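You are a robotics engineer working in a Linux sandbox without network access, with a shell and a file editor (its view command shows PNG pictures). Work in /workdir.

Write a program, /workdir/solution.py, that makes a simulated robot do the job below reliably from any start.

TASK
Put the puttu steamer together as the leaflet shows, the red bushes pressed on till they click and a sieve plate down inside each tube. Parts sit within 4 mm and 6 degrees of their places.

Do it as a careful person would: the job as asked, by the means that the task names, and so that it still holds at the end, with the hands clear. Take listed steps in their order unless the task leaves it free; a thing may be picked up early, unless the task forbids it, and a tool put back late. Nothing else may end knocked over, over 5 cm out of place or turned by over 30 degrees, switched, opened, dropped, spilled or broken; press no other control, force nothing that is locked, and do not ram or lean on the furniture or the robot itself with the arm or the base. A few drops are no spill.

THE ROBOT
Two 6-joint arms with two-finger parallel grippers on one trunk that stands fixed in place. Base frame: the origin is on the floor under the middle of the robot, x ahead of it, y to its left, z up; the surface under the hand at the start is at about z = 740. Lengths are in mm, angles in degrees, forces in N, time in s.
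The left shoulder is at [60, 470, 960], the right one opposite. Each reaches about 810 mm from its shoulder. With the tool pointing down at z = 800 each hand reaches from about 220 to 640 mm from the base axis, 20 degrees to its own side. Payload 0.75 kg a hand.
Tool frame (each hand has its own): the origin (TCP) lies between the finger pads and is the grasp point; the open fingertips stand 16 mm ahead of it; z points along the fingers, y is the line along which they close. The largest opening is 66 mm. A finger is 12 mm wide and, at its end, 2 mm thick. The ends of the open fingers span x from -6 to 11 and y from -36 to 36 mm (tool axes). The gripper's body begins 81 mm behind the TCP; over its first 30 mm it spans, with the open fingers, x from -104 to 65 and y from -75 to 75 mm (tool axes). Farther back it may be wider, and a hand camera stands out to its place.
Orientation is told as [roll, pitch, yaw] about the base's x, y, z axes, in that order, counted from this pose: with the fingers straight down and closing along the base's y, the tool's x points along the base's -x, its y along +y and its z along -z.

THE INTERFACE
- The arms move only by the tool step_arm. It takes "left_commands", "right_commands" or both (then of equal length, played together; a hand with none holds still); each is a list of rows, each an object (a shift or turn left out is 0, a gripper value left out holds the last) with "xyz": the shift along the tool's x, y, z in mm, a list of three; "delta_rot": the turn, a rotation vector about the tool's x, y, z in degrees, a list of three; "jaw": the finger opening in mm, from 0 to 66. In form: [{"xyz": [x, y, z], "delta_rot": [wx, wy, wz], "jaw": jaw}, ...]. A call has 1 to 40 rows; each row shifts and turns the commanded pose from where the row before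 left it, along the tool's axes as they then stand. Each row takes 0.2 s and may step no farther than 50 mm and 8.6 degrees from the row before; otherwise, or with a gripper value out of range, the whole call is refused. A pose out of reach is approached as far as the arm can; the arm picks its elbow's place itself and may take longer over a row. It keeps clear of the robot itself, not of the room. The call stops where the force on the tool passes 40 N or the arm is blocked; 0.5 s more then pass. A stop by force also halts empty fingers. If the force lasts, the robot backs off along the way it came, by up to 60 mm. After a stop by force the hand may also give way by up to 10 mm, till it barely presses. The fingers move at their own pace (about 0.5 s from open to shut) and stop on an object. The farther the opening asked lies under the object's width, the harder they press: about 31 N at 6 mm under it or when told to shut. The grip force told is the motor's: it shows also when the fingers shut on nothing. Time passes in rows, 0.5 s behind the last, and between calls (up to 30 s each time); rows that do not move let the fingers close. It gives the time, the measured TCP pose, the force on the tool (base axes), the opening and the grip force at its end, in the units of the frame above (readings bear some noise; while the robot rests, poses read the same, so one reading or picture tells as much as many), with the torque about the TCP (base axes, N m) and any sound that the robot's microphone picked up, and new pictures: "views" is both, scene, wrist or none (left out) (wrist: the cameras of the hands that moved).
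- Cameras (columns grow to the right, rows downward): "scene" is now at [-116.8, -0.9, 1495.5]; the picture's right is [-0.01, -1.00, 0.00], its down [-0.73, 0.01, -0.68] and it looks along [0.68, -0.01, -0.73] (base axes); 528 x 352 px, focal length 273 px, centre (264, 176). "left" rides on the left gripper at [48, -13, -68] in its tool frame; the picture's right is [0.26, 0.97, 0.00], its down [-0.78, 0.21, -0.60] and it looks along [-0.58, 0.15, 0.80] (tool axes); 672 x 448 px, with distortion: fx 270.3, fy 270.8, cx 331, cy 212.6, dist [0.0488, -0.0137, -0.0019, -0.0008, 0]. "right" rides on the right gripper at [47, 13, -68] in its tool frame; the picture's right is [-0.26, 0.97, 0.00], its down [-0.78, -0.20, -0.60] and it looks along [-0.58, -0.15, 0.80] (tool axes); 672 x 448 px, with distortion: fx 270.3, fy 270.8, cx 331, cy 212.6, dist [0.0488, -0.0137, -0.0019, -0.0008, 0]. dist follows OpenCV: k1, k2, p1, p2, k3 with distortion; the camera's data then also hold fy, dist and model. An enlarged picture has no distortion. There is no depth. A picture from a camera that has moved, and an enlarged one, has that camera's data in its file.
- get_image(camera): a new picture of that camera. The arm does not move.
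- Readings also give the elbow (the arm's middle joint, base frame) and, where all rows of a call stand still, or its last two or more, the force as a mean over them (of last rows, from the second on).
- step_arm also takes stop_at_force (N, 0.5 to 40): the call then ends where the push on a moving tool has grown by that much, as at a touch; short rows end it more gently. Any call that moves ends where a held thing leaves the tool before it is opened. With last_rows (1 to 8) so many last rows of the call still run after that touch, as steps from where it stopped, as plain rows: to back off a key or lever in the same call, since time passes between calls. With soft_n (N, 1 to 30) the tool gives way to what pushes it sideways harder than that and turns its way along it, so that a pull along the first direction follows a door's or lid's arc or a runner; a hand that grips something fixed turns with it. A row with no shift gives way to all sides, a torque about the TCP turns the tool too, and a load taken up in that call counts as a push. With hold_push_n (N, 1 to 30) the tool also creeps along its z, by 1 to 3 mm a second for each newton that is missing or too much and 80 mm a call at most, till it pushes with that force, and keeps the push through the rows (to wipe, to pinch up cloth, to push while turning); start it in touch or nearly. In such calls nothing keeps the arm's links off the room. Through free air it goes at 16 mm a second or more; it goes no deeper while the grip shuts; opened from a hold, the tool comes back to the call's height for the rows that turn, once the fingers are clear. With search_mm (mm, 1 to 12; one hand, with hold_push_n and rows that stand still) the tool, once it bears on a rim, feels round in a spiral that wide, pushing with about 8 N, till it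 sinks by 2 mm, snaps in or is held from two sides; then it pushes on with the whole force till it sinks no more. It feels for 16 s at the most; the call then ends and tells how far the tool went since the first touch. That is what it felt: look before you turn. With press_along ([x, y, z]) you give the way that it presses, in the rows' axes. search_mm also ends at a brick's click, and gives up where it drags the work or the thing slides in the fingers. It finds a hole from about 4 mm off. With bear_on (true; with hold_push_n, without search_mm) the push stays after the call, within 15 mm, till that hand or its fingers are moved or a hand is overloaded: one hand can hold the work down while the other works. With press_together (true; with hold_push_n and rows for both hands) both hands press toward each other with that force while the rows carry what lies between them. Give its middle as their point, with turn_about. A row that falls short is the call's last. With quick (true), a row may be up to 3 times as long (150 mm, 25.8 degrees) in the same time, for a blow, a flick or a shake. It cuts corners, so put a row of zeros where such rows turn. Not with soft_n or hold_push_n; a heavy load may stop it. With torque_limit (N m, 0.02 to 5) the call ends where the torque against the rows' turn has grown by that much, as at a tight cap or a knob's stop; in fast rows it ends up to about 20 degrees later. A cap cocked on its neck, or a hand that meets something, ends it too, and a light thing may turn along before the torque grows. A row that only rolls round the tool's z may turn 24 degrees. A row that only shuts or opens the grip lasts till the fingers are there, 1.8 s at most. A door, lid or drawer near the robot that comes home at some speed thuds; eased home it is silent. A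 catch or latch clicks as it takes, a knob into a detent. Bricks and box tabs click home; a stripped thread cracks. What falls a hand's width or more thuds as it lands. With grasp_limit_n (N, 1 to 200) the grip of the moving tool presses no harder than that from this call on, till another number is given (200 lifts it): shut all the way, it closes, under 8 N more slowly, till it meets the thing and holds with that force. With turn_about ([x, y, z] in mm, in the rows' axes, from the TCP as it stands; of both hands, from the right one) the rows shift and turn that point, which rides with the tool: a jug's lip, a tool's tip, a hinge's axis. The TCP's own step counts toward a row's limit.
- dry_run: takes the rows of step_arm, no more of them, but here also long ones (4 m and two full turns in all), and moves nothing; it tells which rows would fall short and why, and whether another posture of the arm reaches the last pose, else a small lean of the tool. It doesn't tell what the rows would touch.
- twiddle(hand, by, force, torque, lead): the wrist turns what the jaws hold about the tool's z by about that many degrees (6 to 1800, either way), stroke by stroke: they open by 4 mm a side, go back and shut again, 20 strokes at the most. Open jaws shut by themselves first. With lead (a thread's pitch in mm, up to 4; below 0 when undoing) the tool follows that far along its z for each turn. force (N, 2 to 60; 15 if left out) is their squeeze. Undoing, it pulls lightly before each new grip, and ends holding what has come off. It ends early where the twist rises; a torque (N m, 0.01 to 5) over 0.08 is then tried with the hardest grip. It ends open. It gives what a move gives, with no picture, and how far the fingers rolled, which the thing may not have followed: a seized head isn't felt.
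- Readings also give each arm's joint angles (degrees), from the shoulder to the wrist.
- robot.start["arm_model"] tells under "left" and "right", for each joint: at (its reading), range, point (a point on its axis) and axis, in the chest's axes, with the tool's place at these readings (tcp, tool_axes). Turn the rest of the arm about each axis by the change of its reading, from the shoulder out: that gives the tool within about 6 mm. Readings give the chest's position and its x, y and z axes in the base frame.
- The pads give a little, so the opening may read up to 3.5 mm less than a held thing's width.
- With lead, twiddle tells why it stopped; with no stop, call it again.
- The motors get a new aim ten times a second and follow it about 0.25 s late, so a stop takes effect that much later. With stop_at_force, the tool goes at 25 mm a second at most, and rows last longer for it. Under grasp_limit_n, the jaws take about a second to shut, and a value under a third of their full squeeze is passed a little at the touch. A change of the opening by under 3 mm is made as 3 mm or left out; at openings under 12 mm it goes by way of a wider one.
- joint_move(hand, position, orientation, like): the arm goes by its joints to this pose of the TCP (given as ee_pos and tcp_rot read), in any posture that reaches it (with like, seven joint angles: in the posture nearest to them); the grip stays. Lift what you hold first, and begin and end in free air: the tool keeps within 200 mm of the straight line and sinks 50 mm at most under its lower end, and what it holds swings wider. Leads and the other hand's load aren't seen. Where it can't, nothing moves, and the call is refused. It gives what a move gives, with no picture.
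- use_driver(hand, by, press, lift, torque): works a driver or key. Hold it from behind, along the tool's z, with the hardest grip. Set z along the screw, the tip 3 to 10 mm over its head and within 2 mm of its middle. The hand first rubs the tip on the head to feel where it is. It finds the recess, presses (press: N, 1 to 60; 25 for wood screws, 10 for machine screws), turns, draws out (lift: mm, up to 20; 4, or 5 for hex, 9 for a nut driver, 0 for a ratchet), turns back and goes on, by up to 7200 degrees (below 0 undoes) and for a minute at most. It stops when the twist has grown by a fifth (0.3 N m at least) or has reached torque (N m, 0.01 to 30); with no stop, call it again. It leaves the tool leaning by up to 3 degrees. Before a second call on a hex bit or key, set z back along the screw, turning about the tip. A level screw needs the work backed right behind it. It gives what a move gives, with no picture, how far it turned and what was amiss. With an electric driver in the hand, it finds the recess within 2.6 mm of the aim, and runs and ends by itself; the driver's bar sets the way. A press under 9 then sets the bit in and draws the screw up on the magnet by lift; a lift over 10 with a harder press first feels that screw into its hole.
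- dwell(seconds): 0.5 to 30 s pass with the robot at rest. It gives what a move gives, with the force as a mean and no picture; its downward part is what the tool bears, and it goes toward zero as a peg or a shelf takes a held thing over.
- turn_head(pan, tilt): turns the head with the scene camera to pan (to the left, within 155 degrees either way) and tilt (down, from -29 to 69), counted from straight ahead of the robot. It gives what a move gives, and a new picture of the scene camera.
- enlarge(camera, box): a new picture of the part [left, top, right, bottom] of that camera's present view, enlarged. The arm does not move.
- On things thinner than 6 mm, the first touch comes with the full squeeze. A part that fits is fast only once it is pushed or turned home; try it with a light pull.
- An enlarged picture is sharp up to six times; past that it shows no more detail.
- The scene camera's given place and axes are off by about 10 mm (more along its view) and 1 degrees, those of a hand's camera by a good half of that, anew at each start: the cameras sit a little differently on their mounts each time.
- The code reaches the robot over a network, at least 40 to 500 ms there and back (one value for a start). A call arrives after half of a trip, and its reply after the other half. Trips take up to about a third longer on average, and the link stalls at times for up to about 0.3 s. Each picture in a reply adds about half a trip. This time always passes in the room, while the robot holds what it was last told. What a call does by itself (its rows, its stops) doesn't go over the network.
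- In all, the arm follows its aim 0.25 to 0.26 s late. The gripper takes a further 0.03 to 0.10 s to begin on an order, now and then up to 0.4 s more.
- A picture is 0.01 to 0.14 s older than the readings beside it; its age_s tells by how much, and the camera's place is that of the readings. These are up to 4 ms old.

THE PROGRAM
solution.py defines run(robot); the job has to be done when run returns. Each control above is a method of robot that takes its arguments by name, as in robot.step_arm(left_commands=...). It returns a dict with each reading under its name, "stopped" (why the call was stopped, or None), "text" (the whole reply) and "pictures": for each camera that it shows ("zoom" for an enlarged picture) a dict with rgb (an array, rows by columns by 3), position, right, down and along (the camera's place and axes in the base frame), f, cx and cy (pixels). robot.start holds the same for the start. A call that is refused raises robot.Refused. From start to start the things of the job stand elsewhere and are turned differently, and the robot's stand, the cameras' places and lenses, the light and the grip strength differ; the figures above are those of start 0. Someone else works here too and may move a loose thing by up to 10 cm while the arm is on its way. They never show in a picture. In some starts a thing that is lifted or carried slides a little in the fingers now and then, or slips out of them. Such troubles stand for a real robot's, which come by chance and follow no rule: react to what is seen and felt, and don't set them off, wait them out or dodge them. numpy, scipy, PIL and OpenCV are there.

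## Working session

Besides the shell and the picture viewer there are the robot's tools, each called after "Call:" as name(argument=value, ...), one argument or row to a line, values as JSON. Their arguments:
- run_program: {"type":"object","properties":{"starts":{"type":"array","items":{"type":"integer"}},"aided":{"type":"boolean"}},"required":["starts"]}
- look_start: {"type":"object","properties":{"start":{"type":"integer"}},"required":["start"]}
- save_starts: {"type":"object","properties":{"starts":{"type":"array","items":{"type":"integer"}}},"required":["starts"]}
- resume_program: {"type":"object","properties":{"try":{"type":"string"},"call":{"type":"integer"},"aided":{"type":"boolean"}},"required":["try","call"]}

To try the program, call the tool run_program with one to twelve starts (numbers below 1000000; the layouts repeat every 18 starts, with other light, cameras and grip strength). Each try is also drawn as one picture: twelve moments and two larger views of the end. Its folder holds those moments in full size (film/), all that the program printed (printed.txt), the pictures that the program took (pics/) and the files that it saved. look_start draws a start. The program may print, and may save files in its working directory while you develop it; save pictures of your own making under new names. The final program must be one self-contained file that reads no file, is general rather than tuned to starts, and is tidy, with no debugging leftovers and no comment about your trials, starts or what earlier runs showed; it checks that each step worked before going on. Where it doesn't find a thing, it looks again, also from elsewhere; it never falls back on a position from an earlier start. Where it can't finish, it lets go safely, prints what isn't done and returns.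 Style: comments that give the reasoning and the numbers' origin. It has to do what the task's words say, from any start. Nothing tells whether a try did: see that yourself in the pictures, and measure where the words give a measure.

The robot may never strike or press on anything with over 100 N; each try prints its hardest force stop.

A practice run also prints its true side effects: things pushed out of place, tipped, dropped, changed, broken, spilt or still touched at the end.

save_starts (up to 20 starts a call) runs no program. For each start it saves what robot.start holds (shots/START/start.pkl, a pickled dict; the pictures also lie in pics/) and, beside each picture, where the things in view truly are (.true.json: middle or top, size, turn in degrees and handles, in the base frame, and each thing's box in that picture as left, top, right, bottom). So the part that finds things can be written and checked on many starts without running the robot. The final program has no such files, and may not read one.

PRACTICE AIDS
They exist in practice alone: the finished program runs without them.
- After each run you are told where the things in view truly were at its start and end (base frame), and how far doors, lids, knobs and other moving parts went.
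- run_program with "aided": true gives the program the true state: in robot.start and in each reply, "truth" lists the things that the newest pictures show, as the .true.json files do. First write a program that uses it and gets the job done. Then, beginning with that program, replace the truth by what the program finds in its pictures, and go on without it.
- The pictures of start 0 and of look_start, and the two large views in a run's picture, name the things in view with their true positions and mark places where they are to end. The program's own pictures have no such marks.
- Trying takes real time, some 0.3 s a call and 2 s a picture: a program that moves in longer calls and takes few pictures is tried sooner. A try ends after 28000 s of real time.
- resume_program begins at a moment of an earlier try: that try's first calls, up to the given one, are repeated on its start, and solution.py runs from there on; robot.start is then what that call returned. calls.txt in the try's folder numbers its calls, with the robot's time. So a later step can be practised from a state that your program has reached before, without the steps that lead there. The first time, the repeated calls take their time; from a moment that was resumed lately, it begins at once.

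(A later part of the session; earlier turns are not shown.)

```bash
cd /workdir/dev/src; cat 70_survey.py 80_hands.py
```

```text
# ---------------------------------------------------------------------------- finding the parts

TABLE_BOX = (190, 800, -620, 680)  # what either arm can reach of the table
SURE = 0.6  # the share of its edges that a part has to show to count as found


def is_free(scene, shape, position, joints, only=None):
    """Whether that shape could stand there, among the things that are known to be on the table."""
    for thing in scene.of(only) if only else scene.things:
        offset = carry(inverse(thing.pose(joints)), position)
        if thing.shape is LEAFLET:
            # Its drawings look like parts that stand behind it.
            if offset[0] > -15 and abs(offset[1]) < BOARD_WIDTH / 2 + 15:
                return False
        elif thing.parent is None and np.hypot(*offset[:2]) < 0.9 * (
                size_of(thing.shape)[0] + size_of(shape)[0]):
            return False
    return True


def detect(scene, view, box, spread):
    """Adds to the scene those missing parts that the view shows standing in the box."""
    step = 4 if view.camera == "scene" else 2.5  # in either about 2 px, the edge maps' leeway
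    eye, found = scene.cameras[view.camera].pose(view.joints)[:3, 3], []
    for shape in scene.missing():
        round_shape = shape._replace(patches=[one for one in shape.patches if one[0].at == MIDDLE])
        for share, place in scene.scan(view, round_shape, box, step, yaws=[0])[:30]:
            x, y = place[:2, 3]
            if share > 0.6 * SURE:
                closer = scene.scan(view, shape, (x - 6, x + 6, y - 6, y + 6), 1)
                found += [(share, shape, place) for share, place in closer[:1] if share > SURE]
    # The surest first: one part's edges may pass for another's, on its place or behind it.
    for share, shape, place in sorted(found, key=lambda one: -one[0]):
        top = carry(place, size_of(shape)[1] * (shape is not SIEVE) * Z[None])
        if (shape in scene.missing() and is_free(scene, shape, place[:3, 3], view.joints)
                and not scene.hidden(view.joints, view.jaws, eye, top)[0]):
            debug("detect", view.camera, shape.name, round(float(share), 2), place[:2, 3].round())
            Thing(scene, shape, place, on_table(spread, yaw=5 * (shape is not POT)))


def survey(body):
    """Finds leaflet and parts with the head camera, which is not yet calibrated."""
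    body.park()
    overview, = body.look(scene=None)
    _, place = body.scene.scan(overview, LEAFLET, (450, 830, -400, 600), 8)[0]
    Thing(body.scene, LEAFLET, place, on_table(30, yaw=5))
    view = body.table_view()
    detect(body.scene, view, TABLE_BOX, spread=30)
    return view


def seek_by_hand(body):
    """Sweeps the table with the hand cameras till no part is missing, beginning with the strip
    that the deck hides from the head."""
    for x, y in product((230, 400, 570), (570, 400, 230, 60, -110, -280, -450)):
        if not body.scene.missing():
            break
        arm = body.arms["left" if y > 0 else "right"]
        body.arms[other_side(arm.side)].park()
        if arm.face(np.array(list(product((x - 25, x + 25), (y - 60, y + 60), [TABLE + 10]))), 330):
            view, = body.look(**{arm.side: None})
            detect(body.scene, view, (max(x - 110, TABLE_BOX[0]), x + 110, y - 120, y + 120), spread=4)
            body.scene.fit([view])


def forget_unseen(scene, sights, spared=None):
    """Drops the parts that should have shown in a fit and did not, unless they bear others."""
    for part in scene.loose() + scene.seated():
        if sights[part].gone and part is not spared and not scene.on(part):
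            debug("unseen", part.shape.name, part.pose()[:2, 3].round(), sights[part])
            scene.forget(part)


def follow_pot(scene, view, lid):
    """The pot may have been moved with all that is on it: seeks it by the rim of its lid."""
    x, y, z = lid.pose()[:3, 3]
    share, place = scene.scan(view, LID._replace(patches=LID.patches[:1]),
                              (x - 120, x + 120, y - 120, y + 120), 4, yaws=[0], height=z)[0]
    debug("pot moved", share, place[:3, 3] - (x, y, z))
    if share > 0.6 * SURE:  # tubes may hide a third of it
        moved = pose(place[:3, 3] - (x, y, z)) @ lid.parent.local
        scene.put(lid.parent, None, moved, on_table(4, yaw=10))


def calibration_poses(arm, count):
    """Poses from which the hand camera has several parts in sight, with the joints as far apart
    as may be, so that the error of each can be told from the others'."""
    parts = np.array([thing.pose()[:3, 3] + 30 * Z for thing in arm.scene.things
                      if thing.shape is not LEAFLET])
    planner, lens, options = arm.planner(), arm.body.lenses[arm.side], []
    for target, distance, swing, tilt in product(parts, (240, 380), (-110, -50, 0, 50, 110),
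                                                 (-30, -5, 25)):
        tool = arm.viewpoint(target, distance, swing, tilt)
        seen = carry(inverse(tool @ arm.scene.cameras[arm.side].local), parts)
        pixels = lens.project(seen)
        # The fingers fill the lower half of the picture, and far parts tell little.
        sights = (lens.inside(pixels) & (pixels[:, 1] < lens.centre[1]) & (seen[:, 2] > 0)
                  & (np.linalg.norm(seen, axis=1) < 520)).sum()
        if sights >= 3 and planner.clear(tool, 55, slack=-8):  # the arm may yet be 40 mm off
            options.append((sights, tool, arm.joints_for(tool) * (3, 2, 2, 1.5, 1.5, 0.7)))
    if not options:
        raise Trouble(f"the {arm.side} hand's camera has too few parts in reach")
    chosen = [max(options, key=lambda option: option[0])]
    while len(chosen) < count:
        chosen.append(max(options, key=lambda option: min(option[0], 6) ** 0.5 * min(
            np.linalg.norm(option[2] - other[2]) for other in chosen)))
    return [tool for _, tool, _ in chosen]


def calibrate(body, table_view):
    scene, views = body.scene, [table_view]
    start = scene.snapshot()
    scene.fit(views, search=False)
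    for side, arm in body.arms.items():
        arm.set_jaw(OPEN)
        for tool in calibration_poses(arm, 10):
            with suppress(Trouble):  # the other poses will do
                arm.travel(tool, margin=50)
                views += body.look(**{side: None})
                scene.fit(views[-1:])
        arm.park()
    # The first views were weighed while the estimate was still far off; weigh all once more. Only
    # now are the cameras known well enough to tell the fingers' outline from their inner edges.
    forget_unseen(scene, scene.fit(views, fingers=True, since=start))


# -------------------------------------------------------------------------- taking and placing

# height: where on its axis a part is taken, by the point pad along the tool's z. width: what the
# jaws read then. opening: for coming and going. force: the squeeze, light where it would squash.
# seat: its foot's height over that of the part it sits on. entry: how far over that it meets it.
Handling = namedtuple("Handling", "height pad width opening force seat entry")
HANDLING = {"lid": Handling(31, 4, 19.5, 40, 200, 72, 8),
            "bush": Handling(11.5, 9, 46.5, 60, 1.5, 12, 16),
            "tube": Handling(109, 4, 54.6, 66, 200, 0, 15),
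            "sieve": Handling(107, 9, 11.5, 26, 200, 20, 105),
            "cap": Handling(33, 9, 17.1, 36, 200, 116, 9)}
PAD_X = 3.0  # the fingers' middle lies this far beside the tool's axis
FINGERTIP = np.array([6.0, 0, 16])
TILTS = (0, 6, 11, 15, 19, 25, 34, 43, 50, 55, 61, 70)
ASKEW = (4, 4, 8, 6, 6, 3)  # the spread of a part that has caught on the rim of its seat
Stance = namedtuple("Stance", "cost yaw")


class Seat(namedtuple("Seat", "base local")):
    """A place for a part: on another part, or on the table if base is None."""

    def pose(self):
        return self.base.pose() @ self.local if self.base else self.local


def pad_of(shape, tilt):
    """The point of the tool that takes a part. A steep tilt serves reach, and so do the fingertips."""
    return np.array([PAD_X, 0, HANDLING[shape.name].pad + 3.5 * (tilt > 50)])


def hold_at(point, height, tilt):
    """An upright part's pose in a tilted tool's frame, with that point at that height on its axis."""
    return pose(point) @ inverse(tool_at(height * Z, 0, tilt))


def planned_hold(shape, tilt):
    return hold_at(pad_of(shape, tilt), HANDLING[shape.name].height, tilt)


def tool_for(place, hold, yaw):
    """The tool pose of that yaw that has the held part at place; the parts are round."""
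    spin = yaw - angles_of(place @ inverse(hold))[0]
    return place @ pose(rotation=turn(spin * Z)) @ inverse(hold)


def best_stance(planner, place, hold, rise):
    """The yaw with which the hand best gets to place, and rise up from there."""
    arm, best = planner.arm, Stance(np.inf, None)
    toward = bearing(place[:3, 3] - SHOULDERS[arm.side])
    for yaw in sorted(range(0, 360, 15), key=lambda yaw: abs(wrap(yaw - toward))):
        cost = (wrap(yaw - toward) / 100) ** 2
        if cost > best.cost:
            break
        tool = tool_for(place, hold, yaw)
        gaps = planner.gaps_over(tool, (0, rise / 2, rise))
        if gaps is not None and gaps.min() > -7:
            # The arm strays by about 2 mm, and by more near the ends of its joints' ranges.
            cost += (4 * np.exp(-gaps / 4) + 20 * np.exp(-gaps / 1.2)).sum()
            leeways = np.array([leeway(arm.joints_for(raised(tool, height))) for height in (0, rise)])
            cost += (3 * np.exp(-leeways / 7) + 2 * np.maximum(-leeways, 0)).sum()
            for failed in arm.failed:
                apart = inverse(failed) @ tool
                cost += 8 * np.exp(-((apart[:3, 3] / 40) ** 2 + (turn_vector(apart[:3, :3]) / 20) ** 2).sum())
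            if cost < best.cost:
                best = Stance(cost, yaw)
    return best


def stance_costs(arm, part, place, entry):
    """For each tilt, what it costs the arm to take or leave the part at place."""
    planner = arm.planner(HANDLING[part.shape.name].opening, without=[part])
    return np.array([best_stance(planner, place, planned_hold(part.shape, tilt), entry + 50).cost
                     + ((tilt - 10) / 35) ** 2 + (tilt > 50) for tilt in TILTS])


def room_at(scene, part, spot):
    """How far the part would stand from its neighbours there. The table's edges are not known, so
    only the area among the places where parts stood at first is taken to have room."""
    if (cv2.pointPolygonTest(scene.known_table, tuple(map(float, spot)), True) < -15
            or not is_free(scene, LID, np.r_[spot, TABLE], None, only=LEAFLET)):
        return 0
    return min(np.linalg.norm(spot - other.pose()[:2, 3]) - size_of(other.shape)[0]
               for other in scene.loose() if other is not part) - size_of(part.shape)[0]


def free_spots(body, part, arms):
    """The best places on the table for a part that these arms are to handle."""
    spots = []
    for spot in product(range(270, 720, 30), range(-450, 600, 30)):
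        room = room_at(body.scene, part, spot)
        if room > 25:
            reach = max(np.linalg.norm(spot - SHOULDERS[arm.side][:2]) for arm in arms)
            spots.append((min(room, 70) - 0.5 * max(reach - 540, 0), pose((*spot, TABLE))))
    return [place for _, place in sorted(spots, key=lambda spot: -spot[0])[:6]]


def choose_route(body, parts, seat):
    """The first leg of the best way of one of the parts to the seat, as (part, arm, tilt, goal).
    A part is left with the tilt it was taken with. If no arm can do both, it is first left on the
    table: for the other arm, or for another tilt."""
    arms, detour = list(body.arms.values()), 5  # the price of one more taking and leaving
    leaves = [stance_costs(arm, parts[0], seat.pose(), HANDLING[parts[0].shape.name].entry)
              for arm in arms]
    routes, second = [], np.argmin(np.min(leaves, axis=1))
    for part in parts:
        takes = [stance_costs(arm, part, part.pose(), 15) for arm in arms]
        routes += [(cost, part, arm, tilt, seat) for arm, take, leave in zip(arms, takes, leaves)
                   for tilt, cost in zip(TILTS, take + leave)]
        first = np.argmin(np.min(takes, axis=1))
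        if min(route[0] for route in routes) > takes[first].min() + leaves[second].min() + detour:
            for place in free_spots(body, part, (arms[first], arms[second])):
                onward = (stance_costs(arms[second], part, place, 15) + leaves[second]).min() + detour
                costs = takes[first] + stance_costs(arms[first], part, place, 15) + onward
                routes += [(cost, part, arms[first], tilt, Seat(None, place))
                           for tilt, cost in zip(TILTS, costs)]
    cost, *leg = min(routes, key=lambda route: route[0])
    debug("route", leg[0].shape.name, leg[0].pose()[:2, 3].round(), round(cost, 1), leg[1].side, leg[2],
          leg[3].pose()[:3, 3].round())
    if cost == np.inf:
        raise Trouble(f"neither arm can bring a {parts[0].shape.name} to its place")
    return leg


def hover_over(arm, tool, lowest):
    """Goes over a tool pose, as low as the arm may travel."""
    planner, arm.trying = arm.planner(), tool
    height = next((height for height in np.arange(lowest, lowest + 160, 12)
                   if planner.clear(raised(tool, height), planner.margins(22), slack=5)), lowest)
    arm.travel(raised(tool, height))


def room_around(place):
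    return place[:3, 3] + np.array(list(product((-70, 70), (-90, 90), (-10, 150))))


def points_on(part):
    return carry(part.pose(), outline_balls(part.shape)[:, :3])


def inspect(body, arm, part, around, jump=None):
    """Measures anew what the arm's camera shows, and the head's around a place. The part may have
    slid in the hand, or else moved by jump. Gives the Sight of each thing."""
    scene = body.scene
    scene.loosen(scene.tools[arm.side], (0.4, 0.4, 0.4, 0.1, 0.1, 0.1))  # beyond the arm's model
    doubts = [(part, jump, part)] if jump else []
    if part is arm.held:
        scene.loosen(arm.grip, (0.8, 0.3, 0.8, 0.3, 0.8, 0.6))
        doubts = [(arm.grip, (6, 0.5, 6, 2, 8, 3), part)]
        if part.shape is BUSH:  # the pads give by 1 mm; the rest is the rubber's squash
            part.squash[1, 1] = min(1, (body.jaws[arm.side] + 1) / (2 * size_of(BUSH)[0]))
    # The pot slides easily, and all the rest with it.
    doubts += [(pot, on_table(8, yaw=4), lid) for pot in scene.of(POT) for lid in scene.on(pot)]
    sights = scene.fit_doubting(body.look(**{arm.side: None, "scene": room_around(around)}), doubts)
    trace("inspect", body, part, sights)
    return sights


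def lose(scene, part):
    scene.forget(part)
    raise Trouble(f"the {part.shape.name} is not where it was")


def approach(body, arm, part, tool, lowest):
    """Hovers over a tool pose at a loose part, and measures where that part now is."""
    arm.set_jaw(OPEN)
    hover_over(arm, tool, lowest)
    body.scene.loosen(part, on_table(2, yaw=2))
    sight = inspect(body, arm, part, part.pose(), jump=on_table(10, yaw=10))[part]
    if sight.due < 40 and arm.face(points_on(part), 230):
        sight = inspect(body, arm, part, part.pose())[part]
        hover_over(arm, tool, lowest)
    if sight.share < 0.45:
        lose(body.scene, part)


def take(body, arm, part, tilt):
    scene, handling = body.scene, HANDLING[part.shape.name]
    hold, pad = planned_hold(part.shape, tilt), pad_of(part.shape, tilt)
    yaw = best_stance(arm.planner(handling.opening, without=[part]), part.pose(), hold, 65).yaw
    entry = size_of(part.shape)[1] - handling.height + 16 - pad[2]  # fingertips at its top
    approach(body, arm, part, tool_for(part.pose(), hold, yaw), entry + 35)
    tool = tool_for(part.pose(), hold, yaw)
    arm.set_jaw(handling.opening)
    height = arm.close_in(tool, pad, entry + 3, within=1.5)
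    sights = scene.fit(body.look(**{arm.side: None}))
    trace("inspect", body, part, sights)
    # Someone may have taken it from under the hand. From so near, few edges match in any case.
    if sights[part].gone and sights[part].share < 0.15:
        lose(scene, part)
    if arm.sink(tool, pad, np.linspace(height, 0, int(height / 3) + 2)[1:]) > 3.5:
        raise Trouble(f"the fingers met something over the {part.shape.name}")
    arm.set_jaw(0, grasp_limit_n=handling.force)
    debug("width", body.jaws[arm.side], "off", carry(inverse(arm.tool()), carry(tool, pad)) - pad)
    if not arm.grips(part):
        raise Trouble(f"the fingers missed the {part.shape.name}")
    # The closing fingers bring the part to their middle. All but the lid are round, and are told
    # with their y along the fingers' from now on.
    held = inverse(arm.tool() @ pose(pad)) @ part.pose()
    held[1, 3] -= carry(held, handling.height * Z)[1]
    if part.round:
        held = held @ pose(rotation=turn((bearing(held[1]) - 90) * Z))
    scene.put(arm.grip, scene.tools[arm.side], pose(pad), (1, 0.7, 1, 0.5, 0.7, 0.7))
    scene.put(part, arm.grip, held, (0, 0, 0, 0, 0, 3))
    arm.held, arm.misses, part.clicked = part, 0, False
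    arm.rise(45)
    inspect(body, arm, part, part.pose(body.joints))


def stance_to_leave(arm, seat):
    handling = HANDLING[arm.held.shape.name]
    return best_stance(arm.planner(handling.opening, loaded=False), seat.pose(), arm.in_hand(),
                       45 + (handling.entry if seat.base else 4))


def leave(body, arm, seat, aside=(0, 0)):
    """Sets the held part down in its seat, aiming aside by so much along and across the hand."""
    part = body.handled = arm.held
    handling, name = HANDLING[part.shape.name], part.shape.name
    entry = handling.entry if seat.base else 4
    yaw = stance_to_leave(arm, seat).yaw
    if yaw is None:
        raise Trouble(f"the {arm.side} arm cannot set the {name} down as it holds it")
    hover_over(arm, tool_for(seat.pose(), arm.in_hand(), yaw), entry + 35)
    sights = inspect(body, arm, part, raised(seat.pose(), entry / 2))
    if seat.base and sights[seat.base].gone:
        raise Lost(f"the {seat.base.shape.name} is not where it was")
    tool = pose(turn(yaw * Z) @ (*aside, 0)) @ tool_for(seat.pose(), arm.in_hand(), yaw)
    foot = arm.in_hand()[:3, 3]
    height = arm.close_in(tool, foot, entry + 4, within=0.7 if seat.base else 2)
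    # Short steps where it meets the rim and the seat, longer ones between. A bush stops early.
    heights = np.r_[np.arange(height - 2.5, max(entry - 8, 0), -2.5), np.arange(entry - 12, 6, -6),
                    np.arange(np.clip(entry - 9, 0, 6), -5 + 4 * (part.shape is BUSH), -2.5)]
    height = arm.sink(tool, foot, heights)
    debug("rests at", round(height, 1))
    if height > np.clip(entry - 4, 4, 12):  # once past the rim, a part finds its way
        raise Trouble(f"the {name} stays {height:.0f} mm over its place")
    arm.held, part.squash = None, np.eye(4)
    put_in(body.scene, part, seat, part.pose(body.joints))
    arm.set_jaw(handling.opening)
    arm.rise(50)
    check_seated(body, arm, part)


def put_in(scene, part, seat, like):
    """Takes it that the part sits in the seat, turned about its axis as in the pose like."""
    spin = bearing((inverse(seat.pose()) @ like)[:, 0])
    spread = (1, 1, 0.5, 0.2, 0.2, 2) if seat.base else on_table(2, yaw=2)
    scene.put(part, seat.base, seat.local @ pose(rotation=turn(spin * Z)), spread)
    part.seat = seat


def set_loose(scene, part):
    """Takes it that the part merely lies where it is, and has to be taken anew."""
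    scene.put(part, None, part.pose(), ASKEW)
    part.home = False


def sits_right(part):
    """Whether a part is within the task's 4 mm and 6 degrees of its seat, less the measuring error.
    A bush that is yet to be pressed need only be on its nozzle."""
    off = inverse(part.seat.local) @ part.local
    debug("sits", part.shape.name, off[:3, 3], round(lean_of(off), 1))
    if part.shape is BUSH and not part.clicked:
        return np.hypot(*off[:2, 3]) < 3.5 and off[2, 3] < 9 and lean_of(off) < 12
    return np.linalg.norm(off[:3, 3]) < 3.5 and lean_of(off) < 4.5


def check_seated(body, arm, part):
    """Raises Trouble unless the pictures show the part in its seat. What seems amiss from where
    the hand is, is looked at once more from elsewhere."""
    scene, seat = body.scene, part.seat
    for again in (False, True):
        put_in(scene, part, seat, part.pose())
        if again:
            arm.face(points_on(part), 230)
        sight = inspect(body, arm, part, seat.pose(), jump=ASKEW if seat.base else on_table(8, yaw=4))[part]
        if not sight.gone and (not seat.base or sits_right(part)):
            return
    if sight.gone:
        lose(scene, part)
    set_loose(scene, part)
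    raise Trouble(f"the {part.shape.name} does not sit right")


def press(body, bush):
    """Presses a bush home with a fingertip on either side of the nozzle, till it clicks."""
    seat, opening, top = bush.seat, 39, size_of(BUSH)[1]
    stances = [(best_stance(arm.planner(opening, without=[bush]), seat.pose(), hold, 40), tilt, arm, hold)
               for arm in body.arms.values() for tilt in TILTS
               for hold in [hold_at(FINGERTIP, top, tilt)]]
    (_, yaw), _, arm, hold = min(stances, key=lambda one: one[0].cost + (one[1] / 30) ** 2
                                 + np.linalg.norm(one[2].tool()[:2, 3] - seat.pose()[:2, 3]) / 300)
    if yaw is None:
        raise Trouble("neither arm can press the bush")
    body.handled = bush
    body.arms[other_side(arm.side)].park()
    hover_over(arm, tool_for(seat.pose(), hold, yaw), 35)
    if inspect(body, arm, bush, seat.pose())[bush].gone:
        raise Lost("the bush is not where it was")
    tool = tool_for(seat.pose(), hold, yaw)
    arm.set_jaw(opening)
    height = arm.close_in(tool, FINGERTIP, 9, within=1)
    arm.sink(tool, FINGERTIP, np.arange(height - 2.5, -3, -2.5))
    touch = body.joints[arm.side]
    for force in range(12, 37, 4):  # push fits take up to 30 N, and the robot stops at 40
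        if not bush.clicked:
            arm.push(touch, FINGERTIP, force)
            debug("pressed", force, _R.last[arm.side + "_wrist_force"])
    arm.command([touch])
    arm.rise(50)
    body.scene.loosen(seat.base.parent, on_table(1, yaw=0.5))
    check_seated(body, arm, bush)
    if not bush.clicked:
        raise Trouble("the bush did not click")
```

```bash
cd /workdir/dev/src; cat 90_run.py; cat ../rec.py ../stress.py ../build.sh; cat ../../runs/034_start34/debug.txt | cut -c1-170
```

```text
# -------------------------------------------------------------------------------------- the job

# The leaflet's steps: which part goes on which, and where.
STEPS = ((LID, POT, [MIDDLE]), (BUSH, LID, NOZZLES), (TUBE, BUSH, [MIDDLE]), (SIEVE, TUBE, [MIDDLE]),
         (CAP, TUBE, [MIDDLE]))
# Where to aim when a part keeps landing on the rim of its seat, along and across the hand.
AIMS = ((0, 0), (0, 0), (2, 0), (-2, 0), (0, 2), (0, -2))
PATIENCE = 12  # moves and troubles per part: all the aims, a new grip, and some to spare


def part_in(scene, shape, seat):
    return next((part for part in scene.on(seat.base) if part.shape is shape
                 and np.allclose(part.seat.local, seat.local)), None)


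def next_step(scene):
    """The next shape and seat to be done, far seats first so that the near parts hide nothing."""
    for shape, base_shape, spots in STEPS:
        seats = [Seat(base, pose((*at, HANDLING[shape.name].seat)))
                 for base in scene.of(base_shape) for at in spots]
        for seat in sorted(seats, key=lambda seat: (not part_in(scene, shape, seat), -seat.pose()[0, 3])):
            part = part_in(scene, shape, seat)
            if not (part and part.home):
                return shape, seat
    return None


def seek_at_seat(body, shape, seat):
    """A part that slipped out over its seat may have landed in it, cocked on it, or beside it."""
    scene, (x, y, z), (radius, top) = body.scene, seat.pose()[:3, 3], size_of(shape)
    view, = body.look(scene=np.vstack([room_around(seat.pose()), points_on(seat.base)]))
    taken = [other.pose()[:2, 3] for other in scene.seated() if other.shape is shape]
    reach = 126 if shape is BUSH else 18  # only a bush finds room elsewhere on the lid
    places = [place for _, place in scene.scan(view, shape, (x - reach, x + reach, y - reach, y + reach),
                                               1.5, height=z + 2)
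              if all(np.linalg.norm(place[:2, 3] - at) > 40 for at in taken)]
    # It may lean any way, with one side of its foot on a rim.
    leans = [np.eye(4)] + [pose(0.3 * radius * Z, turn(18 * turn(angle * Z)[:, 0]))
                           for angle in range(0, 360, 60) if shape is not LID]
    part = Thing(scene, shape, np.eye(4), np.zeros(6))
    part.seat, before, best = seat, scene.snapshot(), (Sight(0, 0), None)
    for place, lean in product([seat.pose(), *places[:2]], leans):
        scene.restore(before)
        scene.put(part, seat.base, inverse(seat.base.pose()) @ place @ lean, ASKEW)
        sight = scene.fit([view])[part]
        if sight.share > best[0].share + 0.03:
            best = sight, scene.snapshot()
    scene.restore(best[1] if best[0].share > 0.55 else before)
    debug("at seat?", shape.name, best[0], (inverse(seat.local) @ part.local)[:3, 3], lean_of(part.local))
    if best[0].share <= 0.55:
        scene.forget(part)
    elif not sits_right(part):
        set_loose(scene, part)


def seek(body):
    """Looks the table over with the head, and seeks what is missing then also with the hands.
    Tells if all parts are found."""
    scene = body.scene
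    body.park()
    view = body.table_view()
    sights = scene.fit([view])
    for lid in scene.of(LID):
        if lid in scene.seated() and sights[lid].gone:
            follow_pot(scene, view, lid)
            sights = scene.fit([view])
    shape, seat = next_step(scene) or (None, None)
    forget_unseen(scene, sights, spared=seat and seat.base)  # a dropped part may be hiding that
    detect(scene, view, TABLE_BOX, spread=4)
    if shape in scene.missing() and not part_in(scene, shape, seat):
        seek_at_seat(body, shape, seat)
    forget_unseen(scene, scene.fit([view], search=False))
    detect(scene, view, TABLE_BOX, spread=4)
    seek_by_hand(body)
    return not scene.missing()


def spot_for_held(body, arm):
    """The best place on the table for what the arm holds."""
    spots = [Seat(None, place) for arms in (body.arms.values(), [arm])
             for place in free_spots(body, arm.held, arms)]
    if not spots:
        raise Trouble("there is no room on the table")
    return spots[np.argmin([stance_to_leave(arm, spot).cost + 0.3 * rank
                            for rank, spot in enumerate(spots)])]


def advance(body, shape, seat):
    """Brings a part one move nearer to being home in the seat."""
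    scene = body.scene
    arm = next((arm for arm in body.arms.values() if arm.held), None)
    part = arm.held if arm else part_in(scene, shape, seat)
    if arm:  # an earlier try at leaving it failed
        arm.misses += 1
        if part.shape is shape and arm.misses < len(AIMS) and stance_to_leave(arm, seat).cost < 25:
            leave(body, arm, seat, AIMS[arm.misses])
        else:
            leave(body, arm, spot_for_held(body, arm))
    elif not part:
        body.park()
        parts = [part for part in scene.loose() if part.shape is shape]
        astray = [part for part in parts if part.pose()[2, 3] > TABLE + 30]  # askew on the seat
        part, arm, tilt, goal = choose_route(body, astray or parts, seat)
        take(body, arm, part, tilt)
        leave(body, arm, goal)
    elif shape is BUSH and not part.clicked:
        press(body, part)
    else:  # it is in its seat, but was not checked there or has come into doubt
        body.park()
        check_seated(body, body.arms["left" if seat.pose()[1, 3] > 0 else "right"], part)
    part.home = part in scene.seated() and (part.clicked or part.shape is not BUSH)
    for arm in body.arms.values():
        arm.trying = None


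def review(body):
    """Looks the steamer over with the hands away. What seems off is to be checked once more."""
    scene, parts = body.scene, body.scene.seated()
    body.park()
    views = body.look(scene=np.vstack([room_around(part.pose()) for part in parts]))
    sights = scene.fit_doubting(views, [(part, ASKEW, part) for part in parts])
    debug("review", [(part.shape.name, round(sights[part].share, 2), int(sights[part].due)) for part in parts])
    for part in parts:
        part.home = not sights[part].gone and sits_right(part)


def recover(body, trouble):
    """Finds out what the hands still hold after a trouble, and draws them up."""
    print(trouble)
    debug("TROUBLE", trouble)
    with suppress(Trouble):
        body.call(body.robot.dwell, seconds=1)  # emptied fingers need the time to shut
        for arm in body.arms.values():
            if arm.held and not arm.grips(arm.held):
                body.scene.forget(arm.held)
                arm.held = None
            tool, arm.trying = arm.trying, None
            if tool is not None:
                arm.failed.append(tool)
                if not arm.held:
                    arm.set_jaw(min(body.jaws[arm.side] + 15, OPEN))
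                if np.linalg.norm(arm.tool()[:2, 3] - tool[:2, 3]) < 30:
                    arm.rise(40)


def assemble(body):
    """Works through the steps till all parts are home, or one of them has used up the patience."""
    scene, lost, most_home, idle = body.scene, False, 0, 0
    while idle < PATIENCE:
        try:
            if (lost or scene.missing()) and not (seek(body) or seek(body)):
                print(f"a {scene.missing()[0].name} is not found")
                return
            lost = False
            if scene.known_table is None:
                scene.known_table = cv2.convexHull(
                    np.float32([part.pose()[:2, 3] for part in scene.loose()]))
            if not next_step(scene):
                review(body)
            step = next_step(scene)
            if not step:
                return
            advance(body, *step)
        except Trouble as trouble:
            lost = lost or isinstance(trouble, Lost)
            recover(body, trouble)
        home = sum(part.home for part in scene.seated())
        idle, most_home = (0, home) if home > most_home else (idle + 1, most_home)


def withdraw(body):
    """Puts down what is still held, and takes the hands away."""
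    body.scene.wanted = ()  # a missing part must not keep the hands off the table now
    for arm, _ in product(body.arms.values(), range(3)):
        try:
            if arm.held:
                leave(body, arm, spot_for_held(body, arm))
            arm.park()
        except Trouble as trouble:
            recover(body, trouble)


def run(robot):
    body = Body(robot)
    try:
        calibrate(body, survey(body))
        seek_by_hand(body)
        assemble(body)
    except Trouble as trouble:
        recover(body, trouble)
    withdraw(body)
    home = [part.shape.name for part in body.scene.seated() if part.home]
    undone = [f"{shape.name} ({count - home.count(shape.name)} of {count})" for shape, count in KIT
              if shape is not POT and home.count(shape.name) < count]
    print("not in place: " + ", ".join(undone) if undone else "the steamer is put together")
    report(body)




# ---- dev recorder
import pickle as _pk, time as _time
np.set_printoptions(precision=2,suppress=True,linewidth=200)
_LOG=[]; _R=None
class _Proxy:
    def __init__(s,r): s.r=r; s.start=r.start; s.Refused=r.Refused; s.n=0; s.truth=[]; s.t=0; s.tag=''; s.f=open('replies.txt','w')
    def __getattr__(s,name):
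        def f(**k):
            s.n+=1; r=getattr(s.r,name)(**k); s.t=r.get('time_s',s.t)
            if r.get('truth'): s.truth=r['truth']; _LOG.append(('truth',s.n,r['truth']))
            import re
            for l in r['text'].split('\n'):
                if name not in('enlarge','get_image') and l and not re.match(r"(time_s|left_|right_|chest|head pan|left joints|right joints)",l): debug('>>',l[:300])
            if 'left_ee_pos' in r: s.last=r; s.f.write(f"{s.n} {name} t={s.t} "+' '.join(f"{h[0]}:{r[h+'_ee_pos']} F{r[h+'_wrist_force']} w{r[h+'_gripper_width']} g{r[h+'_grip_force']}" for h in SIDES)+'\n'); s.f.flush()
            return r
        return f
_init=View.__init__
def _vinit(s,picture,*a):
    _init(s,picture,*a); s.n=_R.n if _R else 0
    s.png=cv2.imencode('.png',picture['rgb'],[cv2.IMWRITE_PNG_COMPRESSION,1])[1].tobytes(); s.meta={k:v for k,v in picture.items() if k!='rgb'}
View.__init__=_vinit
def _dump_view(v): return dict(png=v.png,meta=v.meta,camera=v.camera,joints=v.joints,jaws=v.jaws,n=v.n)
def _dump_scene(s):
    ix={id(f):i for i,f in enumerate(s.frames)}
    return dict(frames=[(ix.get(id(f.parent)),f.local,f.shape.name if isinstance(f,Thing) else None,f in s.things) for f in s.frames],cov=s.covariance.astype(np.float64).copy())
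_NF=[0]; _IN=[0]
def _wrap(fn):
    def f(s,views,*a,**k):
        before=_dump_scene(s); _IN[0]+=1; out=fn(s,views,*a,**k); _IN[0]-=1
        if _R and not _IN[0]:
            _NF[0]+=1; _pk.dump(dict(before=before,after=_dump_scene(s),views=[_dump_view(v) for v in views],n=_R.n,truth=_R.truth),open(f'fit{_NF[0]:03d}.pkl','wb'))
        return out
    return f
Scene.fit=_wrap(Scene.fit); Scene.fit_doubting=_wrap(Scene.fit_doubting)
_TN={'steamer pot':'pot','nozzle lid':'lid','rubber bush':'bush','puttu tube':'tube','sieve plate':'sieve','vented cap':'cap','leaflet':'leaflet'}
_DF=open('debug.txt','w'); _TF=open('track.txt','w')
def debug(*a): print(f'[{_R.n}]',*a,file=_DF,flush=True)
def trace(kind,*a):
    if kind=='track':
        arm,tool,point,before,wanted,posture=a; due=carry(tool,point); e=carry(arm.tool(),point)-due; ac=unit(np.cross(Z,due-SHOULDERS[arm.side])); rad=np.cross(ac,Z); e=np.array([e@rad,e@ac,e[2]])
        _LOG.append(('track',_R.n,arm.side,tool,point,e,before,wanted,read_joints(arm.side,arm.aim),arm.body.joints[arm.side],arm.droop,_R.tag))
        print(f"[{_R.n}]    z={due[2]:.1f} e",np.round(e,1),'droop',arm.droop,'F',_R.last[arm.side+'_wrist_force'][2],'w',arm.body.jaws[arm.side],file=_TF,flush=True)
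    if kind=='inspect':
        body,part,counts=a; pot=body.scene.of(POT)[0]
        def rel(t):
            e,x=_err(body,t); g=_err(body,pot)[0]
            if g is not None: _G[0]=g
            return '' if e is None else f"err{np.round(e-_G[0],1)} true tilt {x.get('tilt')} foot {x.get('foot_top_z')}"
        debug(f'fit{_NF[0]}',part.shape.name,rel(part),f"lean {lean_of(part.pose(body.joints)):.1f} z {part.pose(body.joints)[2,3]:.1f}",'|',' '.join(f"{'*'*(f is part)}{f.shape.name}:{c[1]/c[0]:.2f}/{c[0]:.0f}" for f,c in counts.items() if c[0] and (f is part or c[1]/c[0]<0.5)))
_G=[0]
def _err(body,t):
    P=t.pose(body.joints); c=carry(P,size_of(t.shape)[1]/2*Z); T=[x for x in _R.truth if _TN.get(x['name'])==t.shape.name]
    if not T: return None,None
    x=min(T,key=lambda x:np.linalg.norm(c-x['centre'])); return c-x['centre'],x
def report(body):
    for a in body.arms.values(): a.park()
    _R.get_image(camera='scene')
    debug('missing',[s.name for s in body.scene.missing()],'errs',' '.join(f"{t.shape.name}{np.round(_err(body,t)[0],1)}" for t in body.scene.things if t.shape is not LEAFLET and _err(body,t)[0] is not None))
    for h in SIDES: debug(h,'tool',body.scene.tools[h].local[:3,3]-LINKS[5],'cam',body.scene.cameras[h].local[:3,3])
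_run=run
def run(robot):
    global _R
    _R=_Proxy(robot); t=_time.process_time()
    try: _run(_R)
    except Exception as e:
        import traceback; debug(traceback.format_exc()); print('EXC',repr(e))
    finally: _pk.dump(_LOG,open('log.pkl','wb')); print("cpu",round(_time.process_time()-t),"calls",_R.n,"MB",__import__("resource").getrusage(0).ru_maxrss//1024)
_MODE=[0]
def wrench(arm,tool,point,r):
    s=arm.side; _LOG.append(('wrench',_R.n,s,None if arm.aim is None else read_joints(s,arm.aim),arm.body.joints[s],r[s+'_wrist_force'],r[s+'_torque']))
    debug('press e',np.round(carry(arm.tool(),point)-carry(tool,point),1),'rot',np.round(turn_vector(arm.tool()[:3,:3]@tool[:3,:3].T),1),'F',r[s+'_wrist_force'],'T',r[s+'_torque'],'w',arm.body.jaws[s],[k for k in r if not k.startswith(('left','right','chest','head','time'))] if _MODE[0]==2 else '')


try:
    import ctypes as _ct, glob as _gl, os as _os
    cv2.setNumThreads(1)
        _lib=_ct.CDLL(_l)
        for _n in ('scipy_openblas_set_num_threads64_','scipy_openblas_set_num_threads','openblas_set_num_threads'):
            if hasattr(_lib,_n): getattr(_lib,_n)(1)
except Exception as e: print('threads',e)


# ---- forced slips
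_rng=np.random.default_rng(); _S={'at':None,'count':{}}
_leave0=leave
def leave(body,arm,seat,aside=(0,0)):
    name=arm.held.shape.name; c=_S['count']; _S['at']=None
    if c.get(name,0)<{'lid':1,'bush':3,'tube':3,'sieve':2,'cap':3}[name] and _rng.random()<(0.6 if seat.base else 0.25):
        c[name]=c.get(name,0)+1; e=HANDLING[name].entry if seat.base else 0
        _S['at']=seat.pose()[2,3]+e+_rng.uniform(12,40); _S['seat']=seat.pose()
    try: _leave0(body,arm,seat,aside)
    finally: _S['at']=None
_track0=Arm.track
def _track(arm,tool,point,gain=0.6):
    if arm.held and _S['at'] and arm.held.pose(arm.body.joints)[2,3]<_S['at']:
        _S['at']=None; debug('FORCED SLIP',arm.held.shape.name,(inverse(_S['seat'])@arm.held.pose(arm.body.joints))[:3,3])
        arm.body.call(arm.body.robot.step_arm,**{arm.side+'_commands':[{'jaw':min(66,arm.body.jaws[arm.side]+5)}]})
        arm.set_jaw(0)
    return _track0(arm,tool,point,gain)
Arm.track=_track
_seek0=seek
def seek(body):
    r=_seek0(body); debug('truth',[(_TN.get(x['name']),np.round(x['centre']).tolist(),x.get('tilt')) for x in _R.truth if (x.get('tilt') or 0)>1]); return r
#!/bin/bash
# build.sh [dev|stress] : joins the modules into solution.py
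cd /workdir/dev; cat src/*.py > ../solution.py
if [ -n "$1" ]; then cat rec.py >> ../solution.py; fi
if [ -n "$1" -a "$1" != dev ]; then cat $1.py >> ../solution.py; fi
python3 -c "import ast;ast.parse(open('/workdir/solution.py').read())"
[16] detect scene cap 1.0 [346. -34.]
[16] detect scene bush 1.0 [366.  74.]
[16] detect scene bush 1.0 [394. 342.]
[16] detect scene sieve 0.99 [ 380. -308.]
[16] detect scene cap 0.99 [ 328. -416.]
[16] detect scene bush 0.98 [440. 488.]
[16] detect scene tube 0.97 [ 570. -130.]
[16] detect scene cap 0.97 [ 444. -116.]
[16] detect scene lid 0.96 [572. 314.]
[16] detect scene tube 0.96 [ 462. -240.]
[16] detect scene tube 0.93 [ 584. -246.]
[16] detect scene pot 0.91 [530.  66.]
[16] detect scene sieve 0.81 [ 576. -330.]
[187] detect right sieve 0.72 [ 693. -281.]
[188] route lid [545. 316.] 0.4 left 15 [500.  71. 812.]
[194] fit43 lid err[ 1.4  0.  -0.2] true tilt 0 foot [740.0, 784.0] lean 0.0 z 739.6 | *lid:0.97/378
[207] fit44 lid err[ 1.4  0.1 -0.1] true tilt 0 foot [740.0, 784.0] lean 0.0 z 739.6 | *lid:0.86/219
[217] width 19.6 off [ 1.81 -0.26  0.59]
[226] fit45 lid err[ 1.6 -0.5 -0.7] true tilt 1 foot [785.0, 831.0] lean 0.2 z 785.1 | *lid:0.69/241
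[231] fit46 lid err[ 1.   0.3 -0.5] true tilt 2 foot [866.0, 917.0] lean 1.5 z 869.3 | *lid:0.72/262
[248] rests at -0.1
[258] fit47 lid err[ 1.2  0.7 -0.4] true tilt 0 foot [812.0, 856.0] lean 0.1 z 811.3 | *lid:0.93/371
[258] sits lid [ 0.22 -0.31 -0.41] 0.1
[259] route bush [340.  82.] 6.4 left 11 [526. 110. 823.]
[265] fit48 bush err[0.  1.2 0.7] true tilt 0 foot [740.0, 755.0] lean 0.2 z 740.0 | *bush:0.86/348 tube:0.43/108
[278] fit49 bush err[0.1 1.2 0.7] true tilt 0 foot [740.0, 755.0] lean 0.2 z 739.9 | *bush:0.82/250
[284] width 47.1 off [-0.48  0.33 -0.59]
[293] fit50 bush err[ 1.1  1.7 -0.5] true tilt 1 foot [786.0, 802.0] lean 2.5 z 785.7 | *bush:0.69/252
[298] fit51 bush err[ 1.6  0.1 -1.5] true tilt 2 foot [897.0, 914.0] lean 0.7 z 896.7 | *bush:0.64/284 tube:0.40/55
[300] FORCED SLIP bush [-0.01  2.07 45.87]
[302] TROUBLE the bush slipped out of the fingers
[322] at seat? bush Sight(due=np.float64(111.0), found=np.float64(100.0)) [4.18 3.13 2.02] 17.945988488523376
[322] sits bush [4.18 3.13 2.02] 17.9
[322] truth [('bush', [524.0, 118.0, 839.0], 19)]
[322] route bush [533. 111.] 12.7 left 43 [526. 110. 823.]
[328] fit75 bush err[ 1.7 -0.4 -1.4] true tilt 19 foot [821.0, 857.0] lean 17.7 z 830.2 | cap:0.36/11 tube:0.44/60 *bush:0.77/211
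[341] fit76 bush err[ 1.6 -0.5 -1.3] true tilt 19 foot [821.0, 857.0] lean 18.3 z 830.3 | sieve:0.00/12 tube:0.31/37 lid:0.32/93 tube:0.18/25 *bush:0.57/182
[346] width 48.4 off [-0.2   0.18 -0.52]
[355] fit77 bush err[ 1.8  0.2 -0.2] true tilt 18 foot [866.0, 902.0] lean 17.8 z 876.4 | cap:0.25/12 *bush:0.56/251
[360] fit78 bush err[ 1.5 -0.3 -0.7] true tilt 2 foot [878.0, 895.0] lean 1.4 z 877.5 | tube:0.36/63 tube:0.46/64 tube:0.39/54 *bush:0.59/253
[363] FORCED SLIP bush [ 0.02 -1.67 33.67]
[365] TROUBLE the bush slipped out of the fingers
[385] at seat? bush Sight(due=np.float64(96.0), found=np.float64(76.57237243652344)) [ 2.84  3.02 -4.6 ] 0.9404027022809355
[385] sits bush [ 2.84  3.02 -4.6 ] 0.9
[385] truth []
[385] route bush [532. 111.] 59.8 left 55 [527. 110. 823.]
[391] fit102 bush err[ 1.8  0.  -1.3] true tilt 0 foot [825.0, 840.0] lean 0.6 z 824.0 | *bush:0.55/161
[405] fit103 bush err[ 1.5  0.2 -1. ] true tilt 0 foot [825.0, 840.0] lean 0.5 z 824.2 | *bush:0.39/142
[409] width 48.1 off [-0.79  0.01 -0.49]
[418] fit104 bush err[ 1.  -0.1 -0.8] true tilt 0 foot [871.0, 886.0] lean 1.2 z 869.5 | *bush:0.59/185
[423] fit105 bush err[ 1.4 -0.1 -0.8] true tilt 2 foot [896.0, 912.0] lean 0.3 z 895.5 | *bush:0.61/201
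[425] FORCED SLIP bush [ 0.31  1.27 46.87]
[427] TROUBLE the bush slipped out of the fingers
[447] at seat? bush Sight(due=np.float64(103.0), found=np.float64(80.75373840332031)) [ 5.78  4.85 -0.08] 18.483257923171628
[447] sits bush [ 5.78  4.85 -0.08] 18.5
[447] truth [('bush', [525.0, 117.0, 839.0], 22)]
[447] route bush [537. 112.] 20.2 left 55 [527. 110. 823.]
[453] fit129 bush err[ 9.9  1.5 -9.5] true tilt 22 foot [821.0, 858.0] lean 19.3 z 822.1 | *bush:0.36/209
[453] TROUBLE the bush is not where it was
[472] at seat? bush Sight(due=np.float64(104.0), found=np.float64(78.9061050415039)) [4.87 4.15 1.1 ] 18.30049670431986
[472] sits bush [4.87 4.15 1.1 ] 18.3
[472] truth [('bush', [525.0, 117.0, 839.0], 22)]
[472] route bush [536. 111.] 26.7 left 55 [527. 110. 823.]
[478] fit153 bush err[ 9.6  1.5 -9.4] true tilt 22 foot [821.0, 858.0] lean 19.6 z 822.3 | *bush:0.38/210
[478] TROUBLE the bush is not where it was
[497] at seat? bush Sight(due=np.float64(104.0), found=np.float64(80.54328918457031)) [5.03 4.37 0.92] 18.403806770519413
[497] sits bush [5.03 4.37 0.92] 18.4
[497] truth [('bush', [525.0, 117.0, 839.0], 22)]
[497] route bush [536. 111.] 29.8 left 34 [527. 110. 823.]
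[503] fit177 bush err[ 6.4  1.  -6.3] true tilt 22 foot [821.0, 858.0] lean 19.7 z 825.3 | *bush:0.35/305
[503] TROUBLE the bush is not where it was
[522] at seat? bush Sight(due=np.float64(104.0), found=np.float64(77.18128967285156)) [4.92 4.28 1.1 ] 18.399272915365252
[522] sits bush [4.92 4.28 1.1 ] 18.4
[522] truth [('bush', [525.0, 117.0, 839.0], 22)]
[522] route bush [536. 111.] 37.0 left 55 [527. 110. 823.]
[528] fit201 bush err[ 9.8  1.5 -9.6] true tilt 22 foot [821.0, 858.0] lean 19.5 z 822.1 | *bush:0.39/210
[528] TROUBLE the bush is not where it was
[547] at seat? bush Sight(due=np.float64(98.0), found=np.float64(75.55431365966797)) [ 6.72  5.8  -1.2 ] 17.98568997624152
[547] sits bush [ 6.72  5.8  -1.2 ] 18.0
[547] truth [('bush', [525.0, 117.0, 839.0], 22)]
[547] route bush [537. 111.] 47.6 left 55 [526. 110. 823.]
[553] fit225 bush err[10.2  1.6 -9.9] true tilt 22 foot [821.0, 858.0] lean 19.5 z 821.8 | *bush:0.40/194
[553] TROUBLE the bush is not where it was
[572] at seat? bush Sight(due=np.float64(104.0), found=np.float64(81.53897094726562)) [4.96 4.34 1.  ] 18.335009742101395
[572] sits bush [4.96 4.34 1.  ] 18.3
[572] truth [('bush', [525.0, 117.0, 839.0], 22)]
[572] route bush [535. 111.] 39.6 left 34 [526. 110. 823.]
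[578] fit249 bush err[ 6.2  0.9 -6.1] true tilt 22 foot [821.0, 858.0] lean 19.8 z 825.6 | *bush:0.38/305
[578] TROUBLE the bush is not where it was
[597] at seat? bush Sight(due=np.float64(104.0), found=np.float64(81.76012420654297)) [5.11 4.52 0.87] 18.445119549686424
[597] sits bush [5.11 4.52 0.87] 18.4
[597] truth [('bush', [525.0, 117.0, 839.0], 22)]
[597] route bush [536. 111.] 48.0 left 70 [526. 110. 823.]
[603] fit273 bush err[ 1.6  0.6 -1.2] true tilt 22 foot [821.0, 858.0] lean 21.8 z 830.6 | *bush:0.54/99
[616] fit274 bush err[ 1.5  0.5 -1.2] true tilt 22 foot [821.0, 858.0] lean 21.7 z 830.6 | lid:0.09/93 *bush:0.08/65
[616] TROUBLE the bush is not where it was
[635] at seat? bush Sight(due=np.float64(104.0), found=np.float64(80.69825744628906)) [5.06 4.46 0.92] 18.350856500626023
[635] sits bush [5.06 4.46 0.92] 18.4
[635] truth [('bush', [525.0, 117.0, 839.0], 22)]
[635] route bush [536. 111.] 47.4 left 34 [527. 110. 823.]
[641] fit298 bush err[ 6.8  0.9 -6.5] true tilt 22 foot [821.0, 858.0] lean 19.6 z 825.1 | *bush:0.38/301
[641] TROUBLE the bush is not where it was
[660] at seat? bush Sight(due=np.float64(104.0), found=np.float64(81.19956970214844)) [5.   4.41 1.01] 18.33557711040289
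[660] sits bush [5.   4.41 1.01] 18.3
[660] truth [('bush', [525.0, 117.0, 839.0], 22)]
[660] route bush [536. 111.] 52.6 left 19 [527. 110. 823.]
[666] fit322 bush err[ 4.8  0.3 -4.8] true tilt 22 foot [821.0, 858.0] lean 19.5 z 826.9 | *bush:0.32/313
[666] TROUBLE the bush is not where it was
[675] missing [] errs cap[ 3.4 -4.9  0.1] bush[ 4.7 -5.6  0.6] sieve[ 1.4 -5.4  0.1] cap[ 0.9 -4.5 -0.1] bush[ 5.8 -6.4  0.5] tube[ 2.5 -5.5 -0.4] cap[ 3.1 -5.4 -0. ] lid
[675] left tool [-0.77 -0.03  0.78] cam [ 45.44 -12.83 -67.46]
[675] right tool [-0.17 -0.27  0.72] cam [ 41.34  10.2  -59.32]
```

```bash
cd /workdir; grep -n "" runs/034_start41/debug.txt | tail -42 | cut -c1-190; cat runs/034_start41/printed.txt
```

```text
69:[467] fit49 tube err[ 2.   0.2 -0.2] true tilt 0 foot [740.0, 865.0] lean 0.0 z 739.9 | *tube:0.62/173
70:[480] fit50 tube err[ 1.8  0.3 -0.2] true tilt 0 foot [740.0, 865.0] lean 0.0 z 739.9 | *tube:0.53/205 tube:0.24/54
71:[491] width 55.4 off [ 0.39 -0.66  0.25]
72:[500] fit51 tube err[ 1.7  0.6 -0.6] true tilt 0 foot [785.0, 910.0] lean 0.6 z 784.5 | *tube:0.66/150
73:[505] fit52 tube err[-0.3  0.3  0.5] true tilt 2 foot [903.0, 1031.0] lean 1.9 z 904.6 | *tube:0.62/241
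74:[508] FORCED SLIP tube [ 2.13  0.07 41.95]
75:[510] TROUBLE the tube slipped out of the fingers
76:[530] at seat? tube Sight(due=np.float64(177.0), found=np.float64(151.13189697265625)) [-1.14 -0.64  2.38] 0.3356874906726468
77:[530] sits tube [-1.14 -0.64  2.38] 0.3
78:[530] truth []
79:[534] fit76 tube err[ 1.5  0.2 -0.3] true tilt 0 foot [824.0, 949.0] lean 0.4 z 822.8 | *tube:0.77/177
80:[534] sits tube [0.46 0.29 0.22] 0.1
81:[534] route tube [ 735. -331.] 7.7 right 61 [492. 114. 823.]
82:[540] fit77 tube err[ 2.6  0.7 -0.3] true tilt 0 foot [740.0, 865.0] lean 0.0 z 739.8 | *tube:0.73/206
83:[553] fit78 tube err[ 2.7  0.6 -0.3] true tilt 0 foot [740.0, 865.0] lean 0.0 z 739.8 | *tube:0.37/208 tube:0.45/102
84:[563] width 54.8 off [-1.8  -0.72 -0.27]
85:[572] fit79 tube err[2.6 0.9 0.6] true tilt 1 foot [786.0, 911.0] lean 0.7 z 785.7 | sieve:0.01/12 *tube:0.73/221 tube:0.45/93
86:[577] fit80 tube err[ 0.3 -0.8  0.1] true tilt 2 foot [907.0, 1034.0] lean 2.4 z 908.3 | *tube:0.57/161 pot:0.09/11
87:[598] rests at 13.8
88:[598] TROUBLE the tube stays 14 mm over its place
89:[609] fit81 tube err[-0.  -0.4  0. ] true tilt 0 foot [882.0, 1007.0] lean 0.0 z 882.1 | bush:0.47/97 *tube:0.68/157 tube:0.43/154
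90:[629] rests at 1.4
91:[639] fit82 tube err[ 0.9  0.2 -0.1] true tilt 0 foot [824.0, 949.0] lean 0.4 z 823.1 | *tube:0.54/174
92:[639] sits tube [-0.66  0.68  0.51] 0.0
93:[640] route tube [703. -72.] 10.0 right 55 [460.  39. 823.]
94:[646] fit83 tube err[ 1.4  1.4 -0.3] true tilt 0 foot [740.0, 865.0] lean 0.2 z 739.9 | *tube:0.80/192
95:[660] fit84 tube err[ 1.3  1.3 -0.2] true tilt 0 foot [740.0, 865.0] lean 0.2 z 739.9 | *tube:0.37/210
96:[670] width 55.4 off [-1.05  1.05 -0.54]
97:[679] fit85 tube err[ 1.6  0.2 -0.4] true tilt 0 foot [785.0, 910.0] lean 0.4 z 783.7 | *tube:0.78/192
98:[684] fit86 tube err[ 1.4 -0.4  0.6] true tilt 3 foot [907.0, 1036.0] lean 2.5 z 908.9 | *tube:0.66/153
99:[688] FORCED SLIP tube [ 0.44  0.6  36.79]
100:[690] TROUBLE the tube slipped out of the fingers
101:[693] >> heard: thud
102:[699] >> right hand out of reach, approached as far as the arm can: row 21 (row 21: joint 4 at its end (1 is at the shoulder); short by 20.0 mm and 3.0 degrees)
103:[699] TROUBLE the right arm stopped: out of reach
104:[713] at seat? tube Sight(due=np.float64(190.0), found=np.float64(43.452392578125)) [0. 0. 0.] 0.0
105:[802] truth [('tube', [343.0, 127.0, 28.0], 90)]
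106:[814] at seat? tube Sight(due=np.float64(190.0), found=np.float64(44.22694778442383)) [0. 0. 0.] 0.0
107:[903] truth [('tube', [343.0, 127.0, 28.0], 90)]
108:[905] missing [] errs cap[1.  0.8 0.1] sieve[ 1.4  2.3 -0. ] sieve[2.  1.8 0.2] cap[ 2.1  1.7 -0. ] bush[81.2 11.5 -1.7] bush[ 0.5  2.1 -1.5] sieve[3.5 2.1 0. ] bush[32.7 77.1 -1.7] lid[
109:[905] left tool [0.13 0.79 1.41] cam [ 49.05 -12.51 -73.85]
110:[905] right tool [-0.02 -0.1   1.26] cam [ 55.7    8.27 -75.76]
the tube slipped out of the fingers
the tube stays 14 mm over its place
the tube slipped out of the fingers
the right arm stopped: out of reach
a tube is not found
not in place: tube (1 of 3), cap (3 of 3), sieve (3 of 3)
cpu 151 calls 905 MB 281
```

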